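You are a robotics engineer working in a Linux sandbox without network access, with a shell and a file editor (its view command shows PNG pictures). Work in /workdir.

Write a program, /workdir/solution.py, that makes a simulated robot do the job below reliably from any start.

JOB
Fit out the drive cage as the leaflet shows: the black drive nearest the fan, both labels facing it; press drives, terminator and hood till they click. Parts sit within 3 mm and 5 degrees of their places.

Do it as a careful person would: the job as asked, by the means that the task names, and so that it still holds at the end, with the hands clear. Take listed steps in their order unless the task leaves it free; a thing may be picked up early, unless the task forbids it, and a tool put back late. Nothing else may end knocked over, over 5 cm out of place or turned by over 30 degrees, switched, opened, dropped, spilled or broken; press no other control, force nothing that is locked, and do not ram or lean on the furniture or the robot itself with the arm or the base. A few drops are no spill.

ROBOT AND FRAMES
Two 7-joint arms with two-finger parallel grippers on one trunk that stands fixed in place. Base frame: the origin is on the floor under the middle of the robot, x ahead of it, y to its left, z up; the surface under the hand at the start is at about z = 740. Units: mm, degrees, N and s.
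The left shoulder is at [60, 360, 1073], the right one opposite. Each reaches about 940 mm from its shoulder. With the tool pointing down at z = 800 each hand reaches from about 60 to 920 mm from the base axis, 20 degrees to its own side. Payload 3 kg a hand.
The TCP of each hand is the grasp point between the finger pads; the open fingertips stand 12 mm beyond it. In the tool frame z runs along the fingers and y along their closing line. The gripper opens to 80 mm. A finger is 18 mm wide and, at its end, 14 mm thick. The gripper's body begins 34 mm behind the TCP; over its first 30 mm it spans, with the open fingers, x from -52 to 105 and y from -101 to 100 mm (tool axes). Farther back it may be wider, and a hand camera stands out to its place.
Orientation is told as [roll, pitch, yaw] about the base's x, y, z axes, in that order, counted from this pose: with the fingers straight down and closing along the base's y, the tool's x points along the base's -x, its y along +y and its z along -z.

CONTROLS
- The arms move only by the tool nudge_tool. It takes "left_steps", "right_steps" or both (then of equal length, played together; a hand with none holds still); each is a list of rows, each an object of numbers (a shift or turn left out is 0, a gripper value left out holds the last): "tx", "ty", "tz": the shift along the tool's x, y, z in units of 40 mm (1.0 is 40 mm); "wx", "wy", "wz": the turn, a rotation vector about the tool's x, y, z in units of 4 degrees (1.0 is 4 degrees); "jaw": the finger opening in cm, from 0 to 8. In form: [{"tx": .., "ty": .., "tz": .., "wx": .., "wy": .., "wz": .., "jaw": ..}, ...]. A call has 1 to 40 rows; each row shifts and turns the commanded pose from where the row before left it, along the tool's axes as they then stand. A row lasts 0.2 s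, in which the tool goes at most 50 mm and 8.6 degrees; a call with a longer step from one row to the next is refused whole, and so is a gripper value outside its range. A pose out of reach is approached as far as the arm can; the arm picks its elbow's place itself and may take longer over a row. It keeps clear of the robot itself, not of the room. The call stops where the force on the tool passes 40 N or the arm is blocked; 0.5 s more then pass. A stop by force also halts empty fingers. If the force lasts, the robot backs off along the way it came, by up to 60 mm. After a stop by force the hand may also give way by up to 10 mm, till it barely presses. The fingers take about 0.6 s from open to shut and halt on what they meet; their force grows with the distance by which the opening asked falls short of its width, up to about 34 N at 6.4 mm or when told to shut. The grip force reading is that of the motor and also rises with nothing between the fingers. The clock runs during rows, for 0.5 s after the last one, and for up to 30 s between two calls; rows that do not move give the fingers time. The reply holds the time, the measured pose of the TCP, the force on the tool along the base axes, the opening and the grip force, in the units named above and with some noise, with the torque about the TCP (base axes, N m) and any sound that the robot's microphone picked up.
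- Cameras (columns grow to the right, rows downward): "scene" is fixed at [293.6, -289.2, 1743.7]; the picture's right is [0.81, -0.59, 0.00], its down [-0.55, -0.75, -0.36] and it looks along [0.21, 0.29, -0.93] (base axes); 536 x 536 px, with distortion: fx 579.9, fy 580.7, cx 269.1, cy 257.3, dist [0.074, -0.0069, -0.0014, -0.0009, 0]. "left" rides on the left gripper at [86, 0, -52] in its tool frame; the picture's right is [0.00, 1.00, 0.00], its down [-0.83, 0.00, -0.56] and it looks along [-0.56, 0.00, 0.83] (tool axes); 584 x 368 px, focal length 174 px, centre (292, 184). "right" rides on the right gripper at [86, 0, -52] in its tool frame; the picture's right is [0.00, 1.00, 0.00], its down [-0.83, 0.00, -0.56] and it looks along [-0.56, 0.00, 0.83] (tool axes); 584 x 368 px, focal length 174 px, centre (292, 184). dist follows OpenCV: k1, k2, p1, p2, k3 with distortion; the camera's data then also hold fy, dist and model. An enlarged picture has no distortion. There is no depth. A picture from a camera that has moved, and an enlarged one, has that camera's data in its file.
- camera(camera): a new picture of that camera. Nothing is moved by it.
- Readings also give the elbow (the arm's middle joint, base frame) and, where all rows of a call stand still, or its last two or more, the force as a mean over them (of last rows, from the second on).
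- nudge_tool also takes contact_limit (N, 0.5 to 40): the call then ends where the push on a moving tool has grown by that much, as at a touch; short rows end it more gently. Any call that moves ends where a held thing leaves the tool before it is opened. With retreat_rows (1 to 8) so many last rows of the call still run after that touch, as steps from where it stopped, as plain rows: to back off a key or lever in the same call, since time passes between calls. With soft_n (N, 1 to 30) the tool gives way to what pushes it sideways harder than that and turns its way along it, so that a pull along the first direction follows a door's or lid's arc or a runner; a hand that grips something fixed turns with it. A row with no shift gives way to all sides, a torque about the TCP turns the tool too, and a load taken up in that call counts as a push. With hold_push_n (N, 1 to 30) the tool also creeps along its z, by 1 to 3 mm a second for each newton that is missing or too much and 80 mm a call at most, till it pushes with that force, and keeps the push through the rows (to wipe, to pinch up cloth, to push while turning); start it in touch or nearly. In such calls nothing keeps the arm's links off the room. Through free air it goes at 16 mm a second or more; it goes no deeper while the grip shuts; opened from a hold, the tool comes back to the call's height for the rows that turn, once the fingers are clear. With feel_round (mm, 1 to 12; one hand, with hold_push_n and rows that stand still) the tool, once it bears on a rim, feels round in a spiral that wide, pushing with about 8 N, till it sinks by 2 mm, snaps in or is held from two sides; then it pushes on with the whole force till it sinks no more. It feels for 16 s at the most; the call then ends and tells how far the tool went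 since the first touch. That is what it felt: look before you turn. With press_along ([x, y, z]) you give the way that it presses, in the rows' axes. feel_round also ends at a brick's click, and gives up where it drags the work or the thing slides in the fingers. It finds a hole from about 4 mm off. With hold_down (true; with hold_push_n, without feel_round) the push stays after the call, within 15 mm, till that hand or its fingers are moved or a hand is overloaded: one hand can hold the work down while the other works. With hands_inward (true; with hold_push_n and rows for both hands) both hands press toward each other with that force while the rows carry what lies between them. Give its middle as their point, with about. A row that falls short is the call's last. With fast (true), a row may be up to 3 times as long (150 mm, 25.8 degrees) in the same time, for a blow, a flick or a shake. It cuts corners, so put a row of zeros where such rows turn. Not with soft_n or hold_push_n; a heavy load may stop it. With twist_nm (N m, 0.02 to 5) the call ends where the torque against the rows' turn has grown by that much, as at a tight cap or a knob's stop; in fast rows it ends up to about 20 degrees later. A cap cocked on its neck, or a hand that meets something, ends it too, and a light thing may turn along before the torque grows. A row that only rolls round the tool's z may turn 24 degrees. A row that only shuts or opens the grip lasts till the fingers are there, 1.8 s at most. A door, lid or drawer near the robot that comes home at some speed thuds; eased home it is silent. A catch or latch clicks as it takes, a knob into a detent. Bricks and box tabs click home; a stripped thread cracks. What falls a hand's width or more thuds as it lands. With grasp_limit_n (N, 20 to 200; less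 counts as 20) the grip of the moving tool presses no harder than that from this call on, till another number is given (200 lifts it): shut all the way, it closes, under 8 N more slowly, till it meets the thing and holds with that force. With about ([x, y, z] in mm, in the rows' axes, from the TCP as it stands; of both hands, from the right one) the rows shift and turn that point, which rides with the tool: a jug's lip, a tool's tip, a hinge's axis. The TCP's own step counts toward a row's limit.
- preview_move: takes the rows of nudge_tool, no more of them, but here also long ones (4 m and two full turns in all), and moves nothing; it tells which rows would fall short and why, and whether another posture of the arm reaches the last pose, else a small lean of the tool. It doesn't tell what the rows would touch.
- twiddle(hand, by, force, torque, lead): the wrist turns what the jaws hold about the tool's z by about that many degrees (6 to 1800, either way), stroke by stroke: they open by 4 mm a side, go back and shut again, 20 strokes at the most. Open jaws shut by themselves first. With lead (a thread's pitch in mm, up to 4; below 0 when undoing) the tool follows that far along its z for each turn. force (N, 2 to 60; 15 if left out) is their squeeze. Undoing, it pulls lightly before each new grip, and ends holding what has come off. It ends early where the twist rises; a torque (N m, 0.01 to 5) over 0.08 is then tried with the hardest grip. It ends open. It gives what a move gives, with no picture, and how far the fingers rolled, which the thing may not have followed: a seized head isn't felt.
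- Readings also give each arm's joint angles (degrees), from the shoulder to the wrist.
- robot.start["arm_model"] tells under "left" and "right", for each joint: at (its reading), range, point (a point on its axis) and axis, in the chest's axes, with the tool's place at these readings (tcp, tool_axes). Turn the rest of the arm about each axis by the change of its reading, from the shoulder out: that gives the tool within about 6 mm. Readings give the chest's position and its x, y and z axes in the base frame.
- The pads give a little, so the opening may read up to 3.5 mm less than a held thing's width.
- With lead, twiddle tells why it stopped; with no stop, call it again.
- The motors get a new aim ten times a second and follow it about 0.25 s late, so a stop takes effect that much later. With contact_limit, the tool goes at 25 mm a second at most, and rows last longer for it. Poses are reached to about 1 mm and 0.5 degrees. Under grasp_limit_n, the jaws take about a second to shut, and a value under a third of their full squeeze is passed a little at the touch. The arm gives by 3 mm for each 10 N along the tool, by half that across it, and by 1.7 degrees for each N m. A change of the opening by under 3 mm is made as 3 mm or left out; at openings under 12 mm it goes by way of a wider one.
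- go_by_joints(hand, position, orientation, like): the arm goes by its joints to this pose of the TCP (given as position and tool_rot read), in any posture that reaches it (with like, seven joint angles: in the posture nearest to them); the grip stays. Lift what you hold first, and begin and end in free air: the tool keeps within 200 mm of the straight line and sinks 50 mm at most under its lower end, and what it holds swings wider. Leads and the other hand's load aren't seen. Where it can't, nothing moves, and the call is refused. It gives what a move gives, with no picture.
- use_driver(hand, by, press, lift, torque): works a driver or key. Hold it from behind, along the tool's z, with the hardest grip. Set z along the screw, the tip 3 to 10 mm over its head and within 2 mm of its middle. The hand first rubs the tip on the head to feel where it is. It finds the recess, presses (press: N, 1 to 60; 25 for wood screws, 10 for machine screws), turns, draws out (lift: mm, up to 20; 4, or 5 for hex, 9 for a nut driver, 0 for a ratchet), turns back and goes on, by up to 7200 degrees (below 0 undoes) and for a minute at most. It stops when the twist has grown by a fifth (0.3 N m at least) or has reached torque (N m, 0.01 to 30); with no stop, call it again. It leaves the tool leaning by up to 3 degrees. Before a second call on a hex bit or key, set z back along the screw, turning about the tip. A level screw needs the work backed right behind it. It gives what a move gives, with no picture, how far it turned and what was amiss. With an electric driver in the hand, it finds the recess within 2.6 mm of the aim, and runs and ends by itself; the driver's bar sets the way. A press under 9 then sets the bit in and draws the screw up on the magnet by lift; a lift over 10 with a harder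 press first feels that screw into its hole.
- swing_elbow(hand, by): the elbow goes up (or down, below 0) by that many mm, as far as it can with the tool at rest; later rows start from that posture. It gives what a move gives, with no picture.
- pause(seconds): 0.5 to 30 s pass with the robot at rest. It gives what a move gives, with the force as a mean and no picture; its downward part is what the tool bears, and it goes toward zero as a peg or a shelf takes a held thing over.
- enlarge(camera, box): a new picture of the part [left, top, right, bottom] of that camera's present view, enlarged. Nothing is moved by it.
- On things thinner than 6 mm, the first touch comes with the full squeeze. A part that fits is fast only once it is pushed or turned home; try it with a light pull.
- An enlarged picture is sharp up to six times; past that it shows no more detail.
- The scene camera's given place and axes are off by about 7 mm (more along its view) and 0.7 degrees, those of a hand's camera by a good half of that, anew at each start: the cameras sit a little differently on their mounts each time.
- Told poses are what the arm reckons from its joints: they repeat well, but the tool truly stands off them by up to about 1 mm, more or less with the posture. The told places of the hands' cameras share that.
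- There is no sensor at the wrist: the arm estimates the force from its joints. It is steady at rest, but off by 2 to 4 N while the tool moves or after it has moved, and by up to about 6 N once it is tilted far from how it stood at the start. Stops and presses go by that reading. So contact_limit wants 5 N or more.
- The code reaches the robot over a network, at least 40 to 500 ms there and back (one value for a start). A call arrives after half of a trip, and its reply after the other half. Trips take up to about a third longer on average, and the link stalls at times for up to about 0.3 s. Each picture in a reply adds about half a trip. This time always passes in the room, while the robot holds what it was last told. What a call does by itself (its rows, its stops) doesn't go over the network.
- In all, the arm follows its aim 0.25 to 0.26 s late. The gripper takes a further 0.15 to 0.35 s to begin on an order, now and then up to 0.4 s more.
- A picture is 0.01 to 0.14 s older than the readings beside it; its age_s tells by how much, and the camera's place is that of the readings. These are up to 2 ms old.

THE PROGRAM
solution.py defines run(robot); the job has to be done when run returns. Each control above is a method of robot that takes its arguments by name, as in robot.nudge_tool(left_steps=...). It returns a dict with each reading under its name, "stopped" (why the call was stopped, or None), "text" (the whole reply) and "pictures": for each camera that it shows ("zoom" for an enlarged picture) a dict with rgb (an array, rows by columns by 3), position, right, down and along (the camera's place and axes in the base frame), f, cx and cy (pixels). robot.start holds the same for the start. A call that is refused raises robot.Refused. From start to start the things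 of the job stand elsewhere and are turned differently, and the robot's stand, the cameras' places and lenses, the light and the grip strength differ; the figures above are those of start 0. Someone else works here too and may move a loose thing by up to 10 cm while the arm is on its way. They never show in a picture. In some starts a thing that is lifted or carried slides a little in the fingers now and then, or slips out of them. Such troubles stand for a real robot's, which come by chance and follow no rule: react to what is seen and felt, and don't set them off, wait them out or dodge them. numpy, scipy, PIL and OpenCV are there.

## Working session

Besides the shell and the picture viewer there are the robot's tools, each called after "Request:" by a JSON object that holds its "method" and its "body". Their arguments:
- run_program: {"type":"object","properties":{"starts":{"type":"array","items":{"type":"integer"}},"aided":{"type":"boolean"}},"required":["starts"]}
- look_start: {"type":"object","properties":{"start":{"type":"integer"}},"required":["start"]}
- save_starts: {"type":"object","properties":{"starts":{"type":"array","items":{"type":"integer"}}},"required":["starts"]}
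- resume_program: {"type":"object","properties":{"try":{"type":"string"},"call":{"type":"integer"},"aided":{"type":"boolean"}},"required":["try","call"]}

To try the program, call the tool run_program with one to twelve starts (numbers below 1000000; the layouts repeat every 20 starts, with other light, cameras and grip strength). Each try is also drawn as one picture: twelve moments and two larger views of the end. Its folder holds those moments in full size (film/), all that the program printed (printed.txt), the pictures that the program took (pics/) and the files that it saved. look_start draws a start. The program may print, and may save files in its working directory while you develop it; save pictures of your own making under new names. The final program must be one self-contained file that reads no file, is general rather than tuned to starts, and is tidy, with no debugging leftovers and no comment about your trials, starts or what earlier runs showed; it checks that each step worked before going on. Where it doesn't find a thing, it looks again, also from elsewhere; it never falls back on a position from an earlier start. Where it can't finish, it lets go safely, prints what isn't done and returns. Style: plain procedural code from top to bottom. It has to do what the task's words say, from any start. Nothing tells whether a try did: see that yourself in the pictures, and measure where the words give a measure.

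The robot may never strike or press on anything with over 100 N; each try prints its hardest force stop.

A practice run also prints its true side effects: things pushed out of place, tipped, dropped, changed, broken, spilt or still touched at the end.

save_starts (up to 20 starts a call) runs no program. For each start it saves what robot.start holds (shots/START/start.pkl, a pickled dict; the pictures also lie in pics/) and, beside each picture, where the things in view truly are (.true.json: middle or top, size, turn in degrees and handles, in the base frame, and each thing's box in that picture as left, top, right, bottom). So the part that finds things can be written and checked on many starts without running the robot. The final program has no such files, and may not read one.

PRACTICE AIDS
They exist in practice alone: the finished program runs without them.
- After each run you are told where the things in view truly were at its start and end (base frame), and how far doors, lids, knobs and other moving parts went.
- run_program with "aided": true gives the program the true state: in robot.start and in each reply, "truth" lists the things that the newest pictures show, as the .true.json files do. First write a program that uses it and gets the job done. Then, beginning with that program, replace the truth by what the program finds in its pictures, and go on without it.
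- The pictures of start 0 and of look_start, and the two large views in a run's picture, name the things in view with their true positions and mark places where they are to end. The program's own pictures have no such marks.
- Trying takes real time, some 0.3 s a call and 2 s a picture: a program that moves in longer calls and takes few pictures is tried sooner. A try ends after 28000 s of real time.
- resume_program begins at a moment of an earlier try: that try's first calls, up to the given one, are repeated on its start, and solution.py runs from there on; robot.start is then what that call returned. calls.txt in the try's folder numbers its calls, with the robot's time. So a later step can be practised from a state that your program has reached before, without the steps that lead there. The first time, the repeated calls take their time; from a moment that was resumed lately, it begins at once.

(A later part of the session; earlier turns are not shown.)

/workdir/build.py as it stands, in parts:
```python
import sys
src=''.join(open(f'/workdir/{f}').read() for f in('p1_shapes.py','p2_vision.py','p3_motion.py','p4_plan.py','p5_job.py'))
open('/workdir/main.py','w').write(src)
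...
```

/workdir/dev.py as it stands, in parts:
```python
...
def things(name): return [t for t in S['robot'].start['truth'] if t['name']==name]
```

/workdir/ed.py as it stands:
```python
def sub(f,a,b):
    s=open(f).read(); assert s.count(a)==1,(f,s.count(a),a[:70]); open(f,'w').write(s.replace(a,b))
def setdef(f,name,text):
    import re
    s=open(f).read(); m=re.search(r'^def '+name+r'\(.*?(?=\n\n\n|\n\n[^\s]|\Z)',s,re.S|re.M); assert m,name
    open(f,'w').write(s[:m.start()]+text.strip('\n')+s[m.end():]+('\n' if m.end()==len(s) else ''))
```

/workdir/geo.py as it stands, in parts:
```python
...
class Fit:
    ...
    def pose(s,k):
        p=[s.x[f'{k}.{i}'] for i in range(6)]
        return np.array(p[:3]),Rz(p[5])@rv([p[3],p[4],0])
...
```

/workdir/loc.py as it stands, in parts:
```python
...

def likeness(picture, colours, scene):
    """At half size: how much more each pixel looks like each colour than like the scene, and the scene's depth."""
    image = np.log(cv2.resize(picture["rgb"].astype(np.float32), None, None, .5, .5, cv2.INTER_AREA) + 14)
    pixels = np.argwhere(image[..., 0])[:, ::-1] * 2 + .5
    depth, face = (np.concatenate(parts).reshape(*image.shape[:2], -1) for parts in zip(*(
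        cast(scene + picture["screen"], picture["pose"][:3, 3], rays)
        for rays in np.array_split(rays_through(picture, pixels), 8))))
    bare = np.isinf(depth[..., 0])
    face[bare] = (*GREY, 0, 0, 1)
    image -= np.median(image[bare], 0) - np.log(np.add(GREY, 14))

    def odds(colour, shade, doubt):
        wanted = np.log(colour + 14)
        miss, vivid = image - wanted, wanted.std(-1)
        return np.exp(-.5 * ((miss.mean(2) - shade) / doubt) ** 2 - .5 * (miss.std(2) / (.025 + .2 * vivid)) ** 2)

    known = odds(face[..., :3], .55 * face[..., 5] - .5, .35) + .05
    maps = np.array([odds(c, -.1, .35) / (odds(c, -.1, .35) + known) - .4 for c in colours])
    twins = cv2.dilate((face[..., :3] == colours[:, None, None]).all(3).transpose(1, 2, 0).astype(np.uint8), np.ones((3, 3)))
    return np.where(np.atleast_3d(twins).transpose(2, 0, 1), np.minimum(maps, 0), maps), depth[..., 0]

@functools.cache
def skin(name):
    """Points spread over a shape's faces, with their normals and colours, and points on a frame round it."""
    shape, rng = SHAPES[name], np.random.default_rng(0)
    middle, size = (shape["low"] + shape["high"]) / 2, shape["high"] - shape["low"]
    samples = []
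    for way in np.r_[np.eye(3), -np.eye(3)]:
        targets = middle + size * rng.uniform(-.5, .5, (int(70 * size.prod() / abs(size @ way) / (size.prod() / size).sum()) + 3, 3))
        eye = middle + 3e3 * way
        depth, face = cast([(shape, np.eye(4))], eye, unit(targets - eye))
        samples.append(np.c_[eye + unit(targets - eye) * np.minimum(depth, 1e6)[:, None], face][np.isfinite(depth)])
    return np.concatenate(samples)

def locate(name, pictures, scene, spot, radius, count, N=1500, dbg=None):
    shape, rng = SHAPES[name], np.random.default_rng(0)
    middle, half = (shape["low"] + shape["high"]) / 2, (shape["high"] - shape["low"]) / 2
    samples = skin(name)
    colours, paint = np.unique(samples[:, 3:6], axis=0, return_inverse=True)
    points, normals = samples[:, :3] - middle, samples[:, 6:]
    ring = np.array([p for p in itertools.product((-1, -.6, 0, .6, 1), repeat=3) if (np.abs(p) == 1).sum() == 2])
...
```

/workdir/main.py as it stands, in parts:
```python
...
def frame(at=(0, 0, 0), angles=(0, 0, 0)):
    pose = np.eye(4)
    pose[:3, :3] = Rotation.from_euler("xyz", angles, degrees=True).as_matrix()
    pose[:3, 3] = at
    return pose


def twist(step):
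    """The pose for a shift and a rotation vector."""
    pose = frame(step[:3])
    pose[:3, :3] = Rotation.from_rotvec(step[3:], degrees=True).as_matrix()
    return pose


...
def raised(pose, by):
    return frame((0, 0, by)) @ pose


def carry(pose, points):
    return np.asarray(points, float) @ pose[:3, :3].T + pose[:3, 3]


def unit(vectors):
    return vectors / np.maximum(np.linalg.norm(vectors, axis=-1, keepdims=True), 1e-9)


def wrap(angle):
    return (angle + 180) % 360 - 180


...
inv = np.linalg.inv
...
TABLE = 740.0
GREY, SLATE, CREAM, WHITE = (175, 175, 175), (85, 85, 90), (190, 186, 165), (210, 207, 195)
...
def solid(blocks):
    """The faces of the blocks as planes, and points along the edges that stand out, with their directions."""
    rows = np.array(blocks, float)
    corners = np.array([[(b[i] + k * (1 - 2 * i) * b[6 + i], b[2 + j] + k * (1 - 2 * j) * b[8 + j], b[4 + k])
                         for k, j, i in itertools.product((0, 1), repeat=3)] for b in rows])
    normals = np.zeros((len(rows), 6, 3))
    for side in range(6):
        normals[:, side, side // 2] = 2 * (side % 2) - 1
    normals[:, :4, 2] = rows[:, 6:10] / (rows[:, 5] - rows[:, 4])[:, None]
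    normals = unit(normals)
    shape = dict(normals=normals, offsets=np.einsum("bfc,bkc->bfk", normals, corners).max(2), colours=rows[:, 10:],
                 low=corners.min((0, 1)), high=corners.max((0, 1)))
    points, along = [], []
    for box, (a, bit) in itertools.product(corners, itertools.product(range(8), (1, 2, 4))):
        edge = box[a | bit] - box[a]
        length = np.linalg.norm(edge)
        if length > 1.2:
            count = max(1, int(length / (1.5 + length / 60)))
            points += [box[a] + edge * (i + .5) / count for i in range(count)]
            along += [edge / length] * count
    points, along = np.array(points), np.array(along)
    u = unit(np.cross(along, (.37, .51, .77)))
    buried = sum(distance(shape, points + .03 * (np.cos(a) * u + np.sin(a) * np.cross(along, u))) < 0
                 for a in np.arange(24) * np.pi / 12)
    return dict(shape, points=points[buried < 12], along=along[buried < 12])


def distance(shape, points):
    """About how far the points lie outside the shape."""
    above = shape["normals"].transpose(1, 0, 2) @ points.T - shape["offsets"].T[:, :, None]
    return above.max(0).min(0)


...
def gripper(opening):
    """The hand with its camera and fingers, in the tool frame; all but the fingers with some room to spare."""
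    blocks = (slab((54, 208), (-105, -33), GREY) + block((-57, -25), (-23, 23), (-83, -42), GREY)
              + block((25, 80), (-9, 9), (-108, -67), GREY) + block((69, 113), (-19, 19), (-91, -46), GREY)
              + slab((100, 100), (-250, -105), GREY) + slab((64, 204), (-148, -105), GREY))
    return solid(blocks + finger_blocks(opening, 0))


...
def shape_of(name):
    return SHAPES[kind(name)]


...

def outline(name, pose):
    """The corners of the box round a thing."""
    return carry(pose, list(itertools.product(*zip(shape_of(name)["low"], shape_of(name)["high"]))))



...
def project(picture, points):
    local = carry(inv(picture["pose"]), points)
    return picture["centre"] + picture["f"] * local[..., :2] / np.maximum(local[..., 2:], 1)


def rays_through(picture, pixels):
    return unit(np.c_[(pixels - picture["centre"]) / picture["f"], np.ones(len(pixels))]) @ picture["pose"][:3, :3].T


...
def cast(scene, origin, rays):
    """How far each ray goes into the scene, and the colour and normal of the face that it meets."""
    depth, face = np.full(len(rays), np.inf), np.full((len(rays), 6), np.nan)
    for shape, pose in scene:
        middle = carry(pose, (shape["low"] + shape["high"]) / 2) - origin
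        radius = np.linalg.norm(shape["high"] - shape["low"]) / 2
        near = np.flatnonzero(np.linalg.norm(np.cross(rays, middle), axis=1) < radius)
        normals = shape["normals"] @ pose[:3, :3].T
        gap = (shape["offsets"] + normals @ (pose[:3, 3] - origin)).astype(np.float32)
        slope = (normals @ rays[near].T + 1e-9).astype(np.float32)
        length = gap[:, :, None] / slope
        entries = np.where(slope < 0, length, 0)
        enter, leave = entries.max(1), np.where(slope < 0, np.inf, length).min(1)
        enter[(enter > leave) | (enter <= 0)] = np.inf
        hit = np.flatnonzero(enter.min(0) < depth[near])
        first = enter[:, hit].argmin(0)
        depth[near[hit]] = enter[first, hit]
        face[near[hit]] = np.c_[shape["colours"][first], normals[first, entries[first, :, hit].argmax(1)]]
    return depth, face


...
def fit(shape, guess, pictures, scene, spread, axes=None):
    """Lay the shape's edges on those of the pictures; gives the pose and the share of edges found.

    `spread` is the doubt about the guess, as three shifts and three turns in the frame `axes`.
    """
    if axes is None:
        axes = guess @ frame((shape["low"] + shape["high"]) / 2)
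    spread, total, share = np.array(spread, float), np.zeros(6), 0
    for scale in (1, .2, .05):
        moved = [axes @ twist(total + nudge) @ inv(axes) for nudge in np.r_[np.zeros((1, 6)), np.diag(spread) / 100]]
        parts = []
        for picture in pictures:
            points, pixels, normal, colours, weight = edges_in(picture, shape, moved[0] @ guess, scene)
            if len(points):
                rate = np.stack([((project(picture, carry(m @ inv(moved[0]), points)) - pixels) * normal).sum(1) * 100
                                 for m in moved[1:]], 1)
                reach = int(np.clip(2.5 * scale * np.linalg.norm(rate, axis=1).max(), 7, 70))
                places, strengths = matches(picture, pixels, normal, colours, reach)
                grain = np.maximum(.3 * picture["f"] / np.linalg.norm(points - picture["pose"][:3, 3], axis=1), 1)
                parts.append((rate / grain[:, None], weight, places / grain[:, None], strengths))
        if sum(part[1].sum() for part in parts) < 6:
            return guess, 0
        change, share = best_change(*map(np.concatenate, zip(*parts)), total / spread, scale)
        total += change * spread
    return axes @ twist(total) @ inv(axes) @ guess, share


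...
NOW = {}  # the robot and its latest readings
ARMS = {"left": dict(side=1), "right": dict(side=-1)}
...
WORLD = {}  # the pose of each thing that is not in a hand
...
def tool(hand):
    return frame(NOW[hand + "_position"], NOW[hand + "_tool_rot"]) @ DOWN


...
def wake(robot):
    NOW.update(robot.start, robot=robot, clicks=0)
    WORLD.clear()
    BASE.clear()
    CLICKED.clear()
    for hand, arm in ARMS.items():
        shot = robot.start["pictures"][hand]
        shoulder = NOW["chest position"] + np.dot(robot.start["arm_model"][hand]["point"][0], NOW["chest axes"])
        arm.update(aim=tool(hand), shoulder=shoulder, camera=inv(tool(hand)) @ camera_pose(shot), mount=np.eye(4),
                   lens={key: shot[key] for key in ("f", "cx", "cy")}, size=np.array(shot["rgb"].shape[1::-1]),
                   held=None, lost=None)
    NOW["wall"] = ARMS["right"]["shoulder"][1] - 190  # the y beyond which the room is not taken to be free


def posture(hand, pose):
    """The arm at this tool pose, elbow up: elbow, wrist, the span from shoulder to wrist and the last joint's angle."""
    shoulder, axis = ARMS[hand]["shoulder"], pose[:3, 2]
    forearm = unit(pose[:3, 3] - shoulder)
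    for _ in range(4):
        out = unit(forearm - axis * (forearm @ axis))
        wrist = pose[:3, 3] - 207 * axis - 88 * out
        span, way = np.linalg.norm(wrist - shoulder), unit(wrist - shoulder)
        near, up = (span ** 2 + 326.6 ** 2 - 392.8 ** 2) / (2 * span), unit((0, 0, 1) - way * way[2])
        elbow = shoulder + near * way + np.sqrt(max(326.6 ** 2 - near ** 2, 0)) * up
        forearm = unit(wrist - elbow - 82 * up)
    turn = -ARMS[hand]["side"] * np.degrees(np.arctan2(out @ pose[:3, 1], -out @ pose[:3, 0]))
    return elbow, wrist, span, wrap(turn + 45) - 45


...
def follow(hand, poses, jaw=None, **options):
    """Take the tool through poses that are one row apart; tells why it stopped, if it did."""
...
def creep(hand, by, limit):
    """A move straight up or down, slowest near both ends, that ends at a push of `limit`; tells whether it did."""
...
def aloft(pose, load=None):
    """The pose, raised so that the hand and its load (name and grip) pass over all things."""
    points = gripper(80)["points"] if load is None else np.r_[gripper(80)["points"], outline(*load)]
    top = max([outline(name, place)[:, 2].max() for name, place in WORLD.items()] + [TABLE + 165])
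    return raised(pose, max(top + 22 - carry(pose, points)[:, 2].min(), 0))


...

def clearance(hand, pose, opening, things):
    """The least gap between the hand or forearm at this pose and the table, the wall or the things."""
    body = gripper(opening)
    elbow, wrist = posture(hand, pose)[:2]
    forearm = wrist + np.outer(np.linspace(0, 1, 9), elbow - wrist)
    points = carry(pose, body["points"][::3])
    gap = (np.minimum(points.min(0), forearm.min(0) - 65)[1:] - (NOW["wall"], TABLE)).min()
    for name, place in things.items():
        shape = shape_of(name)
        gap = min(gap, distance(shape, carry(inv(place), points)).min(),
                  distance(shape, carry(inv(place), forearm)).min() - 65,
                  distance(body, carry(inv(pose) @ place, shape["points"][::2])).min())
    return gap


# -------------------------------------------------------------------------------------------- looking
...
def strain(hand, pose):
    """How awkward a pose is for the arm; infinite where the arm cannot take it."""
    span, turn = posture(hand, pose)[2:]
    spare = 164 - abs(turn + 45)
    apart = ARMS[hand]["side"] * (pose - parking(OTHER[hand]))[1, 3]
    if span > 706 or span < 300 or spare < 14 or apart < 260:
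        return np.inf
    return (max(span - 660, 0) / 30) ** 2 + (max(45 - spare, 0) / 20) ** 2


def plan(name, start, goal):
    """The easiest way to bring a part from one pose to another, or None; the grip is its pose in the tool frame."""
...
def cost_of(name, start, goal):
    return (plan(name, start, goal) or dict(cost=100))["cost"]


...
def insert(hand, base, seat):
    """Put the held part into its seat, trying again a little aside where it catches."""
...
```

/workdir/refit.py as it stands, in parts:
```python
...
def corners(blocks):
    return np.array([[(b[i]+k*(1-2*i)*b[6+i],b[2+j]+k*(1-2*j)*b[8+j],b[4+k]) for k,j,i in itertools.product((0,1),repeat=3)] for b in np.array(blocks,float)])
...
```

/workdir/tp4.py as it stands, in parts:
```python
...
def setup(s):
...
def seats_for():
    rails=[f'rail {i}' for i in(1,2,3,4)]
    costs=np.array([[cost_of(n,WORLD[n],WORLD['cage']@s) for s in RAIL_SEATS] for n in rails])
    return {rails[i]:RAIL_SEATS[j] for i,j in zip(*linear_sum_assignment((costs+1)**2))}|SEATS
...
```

```bash
cd /workdir && rm RESUME && python3 - <<'E'
from ed import *
# ---------------- shapes
sub('p1_shapes.py','''                 low=corners.min((0, 1)), high=corners.max((0, 1)))''','''                 low=corners.min((0, 1)), high=corners.max((0, 1)))''')
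sub('p1_shapes.py','''def outline(name, pose):''','''def middle_of(shape):
    return (shape["low"] + shape["high"]) / 2


def outline(name, pose):''')
sub('p2_vision.py','carry(pose, (shape["low"] + shape["high"]) / 2) - origin','carry(pose, middle_of(shape)) - origin')
sub('p2_vision.py','guess @ frame((shape["low"] + shape["high"]) / 2)','guess @ frame(middle_of(shape))')
s=open('p2_vision.py').read().rstrip('\n')+'''


def likeness(picture, colours, scene):
    """At half size: how much more each pixel looks like each colour than like the known scene; the scene's depth."""
    image = np.log(cv2.resize(picture["rgb"].astype(np.float32), None, None, .5, .5, cv2.INTER_AREA) + 14)
    rays = rays_through(picture, np.argwhere(image[..., 0])[:, ::-1] * 2 + .5)
    hits = [cast(scene + picture["screen"], picture["pose"][:3, 3], some) for some in np.array_split(rays, 8)]
    depth, face = (np.concatenate(part).reshape(*image.shape[:2], -1) for part in zip(*hits))
    bare = np.isinf(depth[..., 0])
    face[bare] = (*GREY, 0, 0, 1)
    image -= np.median(image[bare], 0) - np.log(np.add(GREY, 14))

    def odds(colour, shade):
        wanted = np.log(colour + 14)
        miss, doubt = image - wanted, .025 + .2 * wanted.std(-1)
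        return np.exp(-.5 * ((miss.mean(2) - shade) / .35) ** 2 - .5 * (miss.std(2) / doubt) ** 2)

    known, maps = odds(face[..., :3], .55 * face[..., 5] - .5) + .05, []
    for colour in colours:
        expected = cv2.dilate((face[..., :3] == colour).all(2).astype(np.uint8), np.ones((3, 3)))
        maps.append(np.minimum(.6 - known / (odds(colour, -.1) + known), 1 - expected))
    return np.array(maps), depth[..., 0]


def skin(shape, rng):
    """Points spread over a shape's faces, counted from its middle, with their colours and normals."""
    size, samples = shape["high"] - shape["low"], []
    for way in np.r_[np.eye(3), -np.eye(3)]:
        rays = unit(size * rng.uniform(-.5, .5, (int(70 / abs(size @ way) / (1 / size).sum()) + 3, 3)) - 3e3 * way)
        depth, face = cast([(shape, np.eye(4))], middle_of(shape) + 3e3 * way, rays)
        met = np.isfinite(depth)
        samples.append(np.c_[3e3 * way + rays[met] * depth[met, None], face[met]])
    return np.split(np.concatenate(samples), 3, axis=1)


def locate(shape, pictures, scene, around, radius, count):
    """Likely poses of a shape that may lie anyhow: those at which it covers blots of its colours in all pictures."""
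    rng, half = np.random.default_rng(0), (shape["high"] - shape["low"]) / 2
    points, colours, normals = skin(shape, rng)
    colours, paint, counts = np.unique(colours, axis=0, return_inverse=True, return_counts=True)
    ring = np.array([p for p in itertools.product((-1, -.6, 0, .6, 1), repeat=3) if (np.abs(p) == 1).sum() == 2])
    ring = ring * half + np.trunc(ring) * 5
    views = [(picture, *likeness(picture, colours, scene)) for picture in pictures]

    def read(picture, maps, depth, spots, layer=0):
        x, y = np.moveaxis(np.round(project(picture, spots) / 2 - .25).astype(int), -1, 0)
        inside = (x >= 0) & (y >= 0) & (x < depth.shape[1]) & (y < depth.shape[0])
        x, y, span = x * inside, y * inside, np.linalg.norm(spots - picture["pose"][:3, 3], axis=-1)
        return maps[layer, y, x] * inside * (depth[y, x] > span - 3)

    def merit(states):
        axes = Rotation.from_rotvec(states[:, 3:]).as_matrix()
        spots, beside = (local @ axes.transpose(0, 2, 1) + states[:, None, :3] for local in (points, ring))
        total = -np.maximum(TABLE - 1 - spots[..., 2], 0).max(1) / 10
        for picture, maps, depth in views:
            eye = (picture["pose"][:3, 3] - states[:, None, :3]) @ axes
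            facing = np.maximum(unit(eye[:, 0]) @ normals.T, 0)
            ends = [(side * half - eye) / (ring - eye) for side in (-1, 1)]
            outside = np.minimum(*ends).max(2) > np.maximum(*ends).min(2)
            total += (read(picture, maps, depth, spots, paint.ravel()) * facing).sum(1) / 50
            total -= (read(picture, np.maximum(maps.max(0), 0)[None], depth, beside) * outside).sum(1) / 40
        return total

    cloud, odds = rng.uniform((-radius, -radius, 0), (radius, radius, 200), (300000, 3)) + (*around[:2], TABLE), 0
    for picture, maps, depth in views:
        blots = cv2.blur(maps[counts > len(points) / 8].max(0), (3, 3))
        too_wide = np.ones([int(np.median(half) * picture["f"] / 250) + 6] * 2)
        odds += read(picture, (blots - cv2.morphologyEx(blots, cv2.MORPH_OPEN, too_wide).clip(0))[None], depth, cloud)
    odds = odds.clip(0) ** 3 + 1e-9
    states = np.c_[rng.choice(cloud, 1500, p=odds / odds.sum()), Rotation.from_quat(rng.normal(size=(1500, 4))).as_rotvec()]
    merits = merit(states)
    for step in np.geomspace(18, 1.5, 90):
        change = rng.normal(size=states.shape) * rng.uniform(0, 1.2 * step, (len(states), 1))
        turns = Rotation.from_rotvec(change[:, 3:] * 1.3 / np.linalg.norm(half)) * Rotation.from_rotvec(states[:, 3:])
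        tried = np.c_[states[:, :3] + change[:, :3], turns.as_rotvec()]
        scores = merit(tried)
        states, merits = np.where((scores > merits)[:, None], tried, states), np.maximum(scores, merits)
        keep = np.argsort(-merits)[:int(len(merits) * .97) + 3]
        states, merits = states[keep], merits[keep]
    best = []
    for state in states:
        if len(best) < count and all(np.linalg.norm((state - other)[:3]) > 15 for other in best):
            best.append(state)
    return [twist(np.r_[state[:3], np.degrees(state[3:])]) @ frame(-middle_of(shape)) for state in best]
'''
open('p2_vision.py','w').write(s)
# ---------------- motion
setdef('p3_motion.py','posture','''def posture(hand, pose):
    """The arm at this tool pose, elbow up: elbow, wrist, the span from shoulder to wrist and the wrist's angles."""
    shoulder, axis = ARMS[hand]["shoulder"], pose[:3, 2]
    forearm = unit(pose[:3, 3] - shoulder)
    for _ in range(4):
        out = unit(forearm - axis * (forearm @ axis))
        wrist = pose[:3, 3] - 207 * axis - 88 * out
        span, way = np.linalg.norm(wrist - shoulder), unit(wrist - shoulder)
        near, up = (span ** 2 + 326.6 ** 2 - 392.8 ** 2) / (2 * span), unit((0, 0, 1) - way * way[2])
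        elbow = shoulder + near * way + np.sqrt(max(326.6 ** 2 - near ** 2, 0)) * up
        forearm = unit(wrist - elbow - 82 * up)
    roll, bend = np.degrees(np.arccos(np.clip([unit(np.cross(forearm, axis)) @ np.cross(up, way), forearm @ axis], -1, 1)))
    turn = -ARMS[hand]["side"] * np.degrees(np.arctan2(out @ pose[:3, 1], -out @ pose[:3, 0]))
    return elbow, wrist, span, (roll, bend, turn)''')
setdef('p3_motion.py','creep','''def creep(hand, by, limit, up=(0, 0, 1)):
    """A straight move up or down, slowest near both ends, that ends at a push of `limit`; tells whether it did."""
    start, way = ARMS[hand]["aim"], [0]
    while way[-1] < abs(by):
        way.append(min(way[-1] + (4.9 if 26 < way[-1] < abs(by) - 18 else 2.2), abs(by)))
    stopped = follow(hand, [raised(start, np.sign(by) * gone, up) for gone in way[1:]], contact_limit=limit)
    if "row's line" in str(stopped):
        ARMS[hand]["aim"] = raised(start, (tool(hand) - start)[:3, 3] @ up, up)
    return bool(stopped)''')
setdef('p1_shapes.py','raised','''def raised(pose, by, up=(0, 0, 1)):
    return frame(np.multiply(by, up)) @ pose''')
setdef('p3_motion.py','clearance','''def clearance(hand, pose, opening, things):
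    """The least gap between the hand or forearm at this pose and the table, the wall, the leaflet or the things."""
    body = gripper(opening)
    elbow, wrist = posture(hand, pose)[:2]
    forearm = wrist + np.outer(np.linspace(0, 1, 9), elbow - wrist)
    points = carry(pose, body["points"][::3])
    bounds = np.array([(0, 0, 1), (0, 1, 0), (-.81, 0, .58)])
    limits = (bounds * (NOW["back"], NOW["wall"], TABLE)).sum(1)
    gap = (np.minimum((carry(pose, body["points"]) @ bounds.T).min(0), (forearm @ bounds.T).min(0) - 65) - limits).min()
    for name, place in things.items():
        shape = shape_of(name)
        gap = min(gap, distance(shape, carry(inv(place), points)).min(),
                  distance(shape, carry(inv(place), forearm)).min() - 65,
                  distance(body, carry(inv(pose) @ place, shape["points"][::2])).min())
    return gap''')
sub('p3_motion.py','''    NOW["wall"] = ARMS["right"]["shoulder"][1] - 190  # the y beyond which the room is not taken to be free
''','''    NOW["wall"] = ARMS["right"]["shoulder"][1] - 190  # the y beyond which the room is not taken to be free
''')
E
sed -i 's/^    NOW\[.wall.\]=WORLD\[.drive holder.\]\[1,3\]-340/&;NOW["back"]=(WORLD["drive holder"][0,3]+WORLD["rail holder"][0,3])\/2+200/' tp4.py && grep -n "back" tp4.py | cut -c1-200
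cd /workdir && cat > c7.py <<'E'
import sys;sys.path.insert(0,'/workdir')
from tp4 import *
import main
old=main.strain
E
python3 - <<'E'
import re
s=open('/workdir/p4_plan.py').read()
s=s.replace('''    span, turn = posture(hand, pose)[2:]
''','''    span, (roll, bend, turn) = posture(hand, pose)[2:];turn=wrap(turn+45)-45
''')
open('/workdir/p4_plan.py','w').write(s)
E
python3 build.py dev; cat > c7.py <<'E'
from tp4 import *
for s in range(20):
    setup(s);out=f'{s:2d} '
    for n,seat in seats_for().items():
        g=WORLD['cage']@seat
        if n=='hood': g=min((g,g@frame(angles=(0,0,180))),key=lambda g:cost_of(n,WORLD[n],g))
        w=plan(n,WORLD[n],g)
        if w is None: out+=' relay '
        else:
            ps=[p@inv(w['grip']) for p in (WORLD[n],g)];A=np.array([posture(w['hand'],q)[3] for p in ps for q in (p,aloft(p,(n,w['grip'])))])
            out+=f" {w['hand'][0]}{w['cost']:.1f}/t{np.degrees(np.arccos(-ps[0][2,2])):.0f}/r{A[:,0].max():.0f}/b{A[:,1].min():.0f}"
        WORLD[n]=g
    print(out)
E
python3 c7.py
```

```text
17:    NOW['wall']=WORLD['drive holder'][1,3]-340;NOW["back"]=(WORLD["drive holder"][0,3]+WORLD["rail holder"][0,3])/2+200
 0  l0.0/t0/r0/b41 l0.0/t0/r0/b42 l0.0/t0/r0/b43 r0.0/t0/r0/b44 r1.1/t0/r0/b44 r1.2/t0/r0/b42 r0.4/t0/r0/b47 r0.0/t0/r0/b46 relay  r0.0/t0/r0/b22
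 1  l0.0/t0/r0/b50 l1.0/t10/r6/b36 l1.6/t15/r12/b29 r2.3/t20/r20/b29 r0.5/t0/r0/b54 r0.0/t0/r0/b48 l0.0/t0/r0/b38 l0.0/t0/r0/b39 r0.0/t0/r0/b31 r0.0/t0/r0/b26
 2  l0.4/t5/r4/b43 l1.6/t15/r12/b30 r2.5/t20/r18/b25 r1.4/t10/r7/b44 r1.1/t0/r0/b53 r0.0/t0/r0/b48 l0.1/t0/r0/b39 l0.0/t0/r0/b42 r0.0/t0/r0/b29 r0.0/t0/r0/b24
 3  l0.3/t0/r0/b49 l0.0/t0/r0/b49 l0.0/t0/r0/b50 l0.8/t5/r2/b43 r1.7/t0/r0/b57 r2.8/t0/r0/b52 l1.7/t10/r3/b49 l2.8/t10/r3/b52 relay  r0.0/t0/r0/b34
 4  l0.0/t0/r0/b42 l0.5/t5/r3/b49 r0.0/t0/r0/b50 r0.0/t0/r0/b49 r0.0/t0/r0/b45 r0.0/t0/r0/b41 l0.0/t0/r0/b31 l0.0/t0/r0/b34 r0.0/t0/r0/b21 r0.0/t0/r0/b18
 5  l2.6/t5/r5/b62 l3.7/t15/r18/b46 r4.6/t30/r36/b39 r2.7/t20/r23/b43 r1.6/t5/r6/b54 r0.0/t0/r0/b54 r3.6/t20/r27/b43 r0.4/t5/r6/b48 r1.8/t0/r0/b38 r0.0/t0/r0/b32
 6  l0.0/t0/r0/b41 l0.0/t0/r0/b41 l0.0/t0/r0/b41 l0.0/t0/r0/b41 r0.0/t0/r0/b45 r0.0/t0/r0/b41 l0.9/t0/r0/b29 r0.0/t0/r0/b41 r0.0/t0/r0/b20 r0.0/t0/r0/b21
 7  l0.0/t0/r0/b42 l0.0/t0/r0/b42 l0.0/t0/r0/b43 l0.0/t0/r0/b44 r0.0/t0/r0/b47 r0.0/t0/r0/b43 l0.0/t0/r0/b28 l0.0/t0/r0/b32 r0.0/t0/r0/b23 r0.0/tnan/r0/b19
 8  l0.0/t0/r0/b45 l0.0/t0/r0/b45 l1.1/t10/r10/b31 r0.4/t5/r5/b49 r0.0/t0/r0/b48 r0.0/t0/r0/b44 l0.0/t0/r0/b33 l0.0/t0/r0/b34 r0.0/t0/r0/b24 r0.0/t0/r0/b23
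 9  l1.0/t0/r0/b40 l0.5/t0/r0/b41 l0.0/t0/r0/b41 l0.0/t0/r0/b42 r0.0/t0/r0/b46 r0.0/t0/r0/b42 l0.0/t0/r0/b29 l0.0/t0/r0/b30 r0.0/t0/r0/b22 r0.0/t0/r0/b23
10  l0.0/t0/r0/b43 l0.0/t0/r0/b43 l0.0/t0/r0/b44 l0.0/t0/r0/b45 r1.5/t15/r19/b48 r0.4/t5/r7/b47 l0.0/t0/r0/b31 l0.0/t0/r0/b33 r0.0/t0/r0/b29 r0.2/tnan/r0/b29
11  l0.7/t5/r5/b39 l0.0/t0/r0/b47 l0.0/t0/r0/b48 r0.0/t0/r0/b56 r0.0/t0/r0/b48 r0.0/t0/r0/b44 r0.5/t5/r7/b46 r0.0/t0/r0/b47 relay  r0.0/t0/r0/b24
12  l0.7/t0/r0/b51 l1.8/t10/r11/b37 r4.8/t30/r31/b11 r2.6/t20/r18/b27 r0.1/t0/r0/b51 r0.1/t0/r0/b48 relay  r1.9/t0/r0/b58 r0.9/t0/r0/b30 r0.0/t0/r0/b26
13  l0.0/t0/r0/b40 l0.0/t0/r0/b40 l0.0/t0/r0/b39 l0.0/t0/r0/b39 r2.0/t0/r0/b47 r2.2/t5/r7/b42 l0.0/t0/r0/b28 l0.0/t0/r0/b27 relay  r0.0/t0/r0/b20
14  l0.2/t0/r0/b41 l0.0/t0/r0/b41 r0.5/t5/r6/b44 r0.0/t0/r0/b51 r0.0/t0/r0/b45 r0.0/t0/r0/b42 l0.0/t0/r0/b29 l0.0/t0/r0/b31 r0.0/t0/r0/b22 r0.0/t0/r0/b18
15  l0.0/t0/r0/b42 l0.0/t0/r0/b41 l0.0/t0/r0/b40 l0.0/t0/r0/b40 r0.0/t0/r0/b48 r0.0/t0/r0/b43 l0.0/t0/r0/b33 r1.0/t0/r0/b44 r0.0/t0/r0/b23 r0.0/t0/r0/b24
16  l0.0/t0/r0/b39 l0.0/t0/r0/b39 l0.0/t0/r0/b40 r0.0/t0/r0/b42 r0.5/t0/r0/b42 r0.5/t0/r0/b40 l0.0/t0/r0/b27 l0.0/t0/r0/b29 r1.4/t0/r0/b18 r0.0/t0/r0/b18
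17  l0.0/t0/r0/b38 l0.0/t0/r0/b39 l0.0/t0/r0/b40 l0.0/t0/r0/b41 r0.0/t0/r0/b43 r0.0/t0/r0/b40 l0.0/t0/r0/b27 l0.0/t0/r0/b29 r0.0/t0/r0/b18 r0.0/t0/r0/b17
18  l1.2/t0/r0/b40 l0.5/t0/r0/b40 l0.0/t0/r0/b40 r0.0/t0/r0/b50 r0.0/t0/r0/b47 r0.0/t0/r0/b43 l0.0/t0/r0/b28 l0.0/t0/r0/b29 r0.0/t0/r0/b22 r0.0/t0/r0/b18
19  l0.1/t0/r0/b48 l1.0/t10/r10/b33 r3.7/t25/r28/b11 r1.3/t10/r10/b38 r1.3/t0/r0/b49 r1.3/t0/r0/b48 relay  r0.2/t0/r0/b55 r2.8/t0/r0/b29 r0.0/t0/r0/b26/workdir/c7.py:11: RuntimeWarning: invalid value encountered in arccos
  out+=f" {w['hand'][0]}{w['cost']:.1f}/t{np.degrees(np.arccos(-ps[0][2,2])):.0f}/r{A[:,0].max():.0f}/b{A[:,1].min():.0f}"
```

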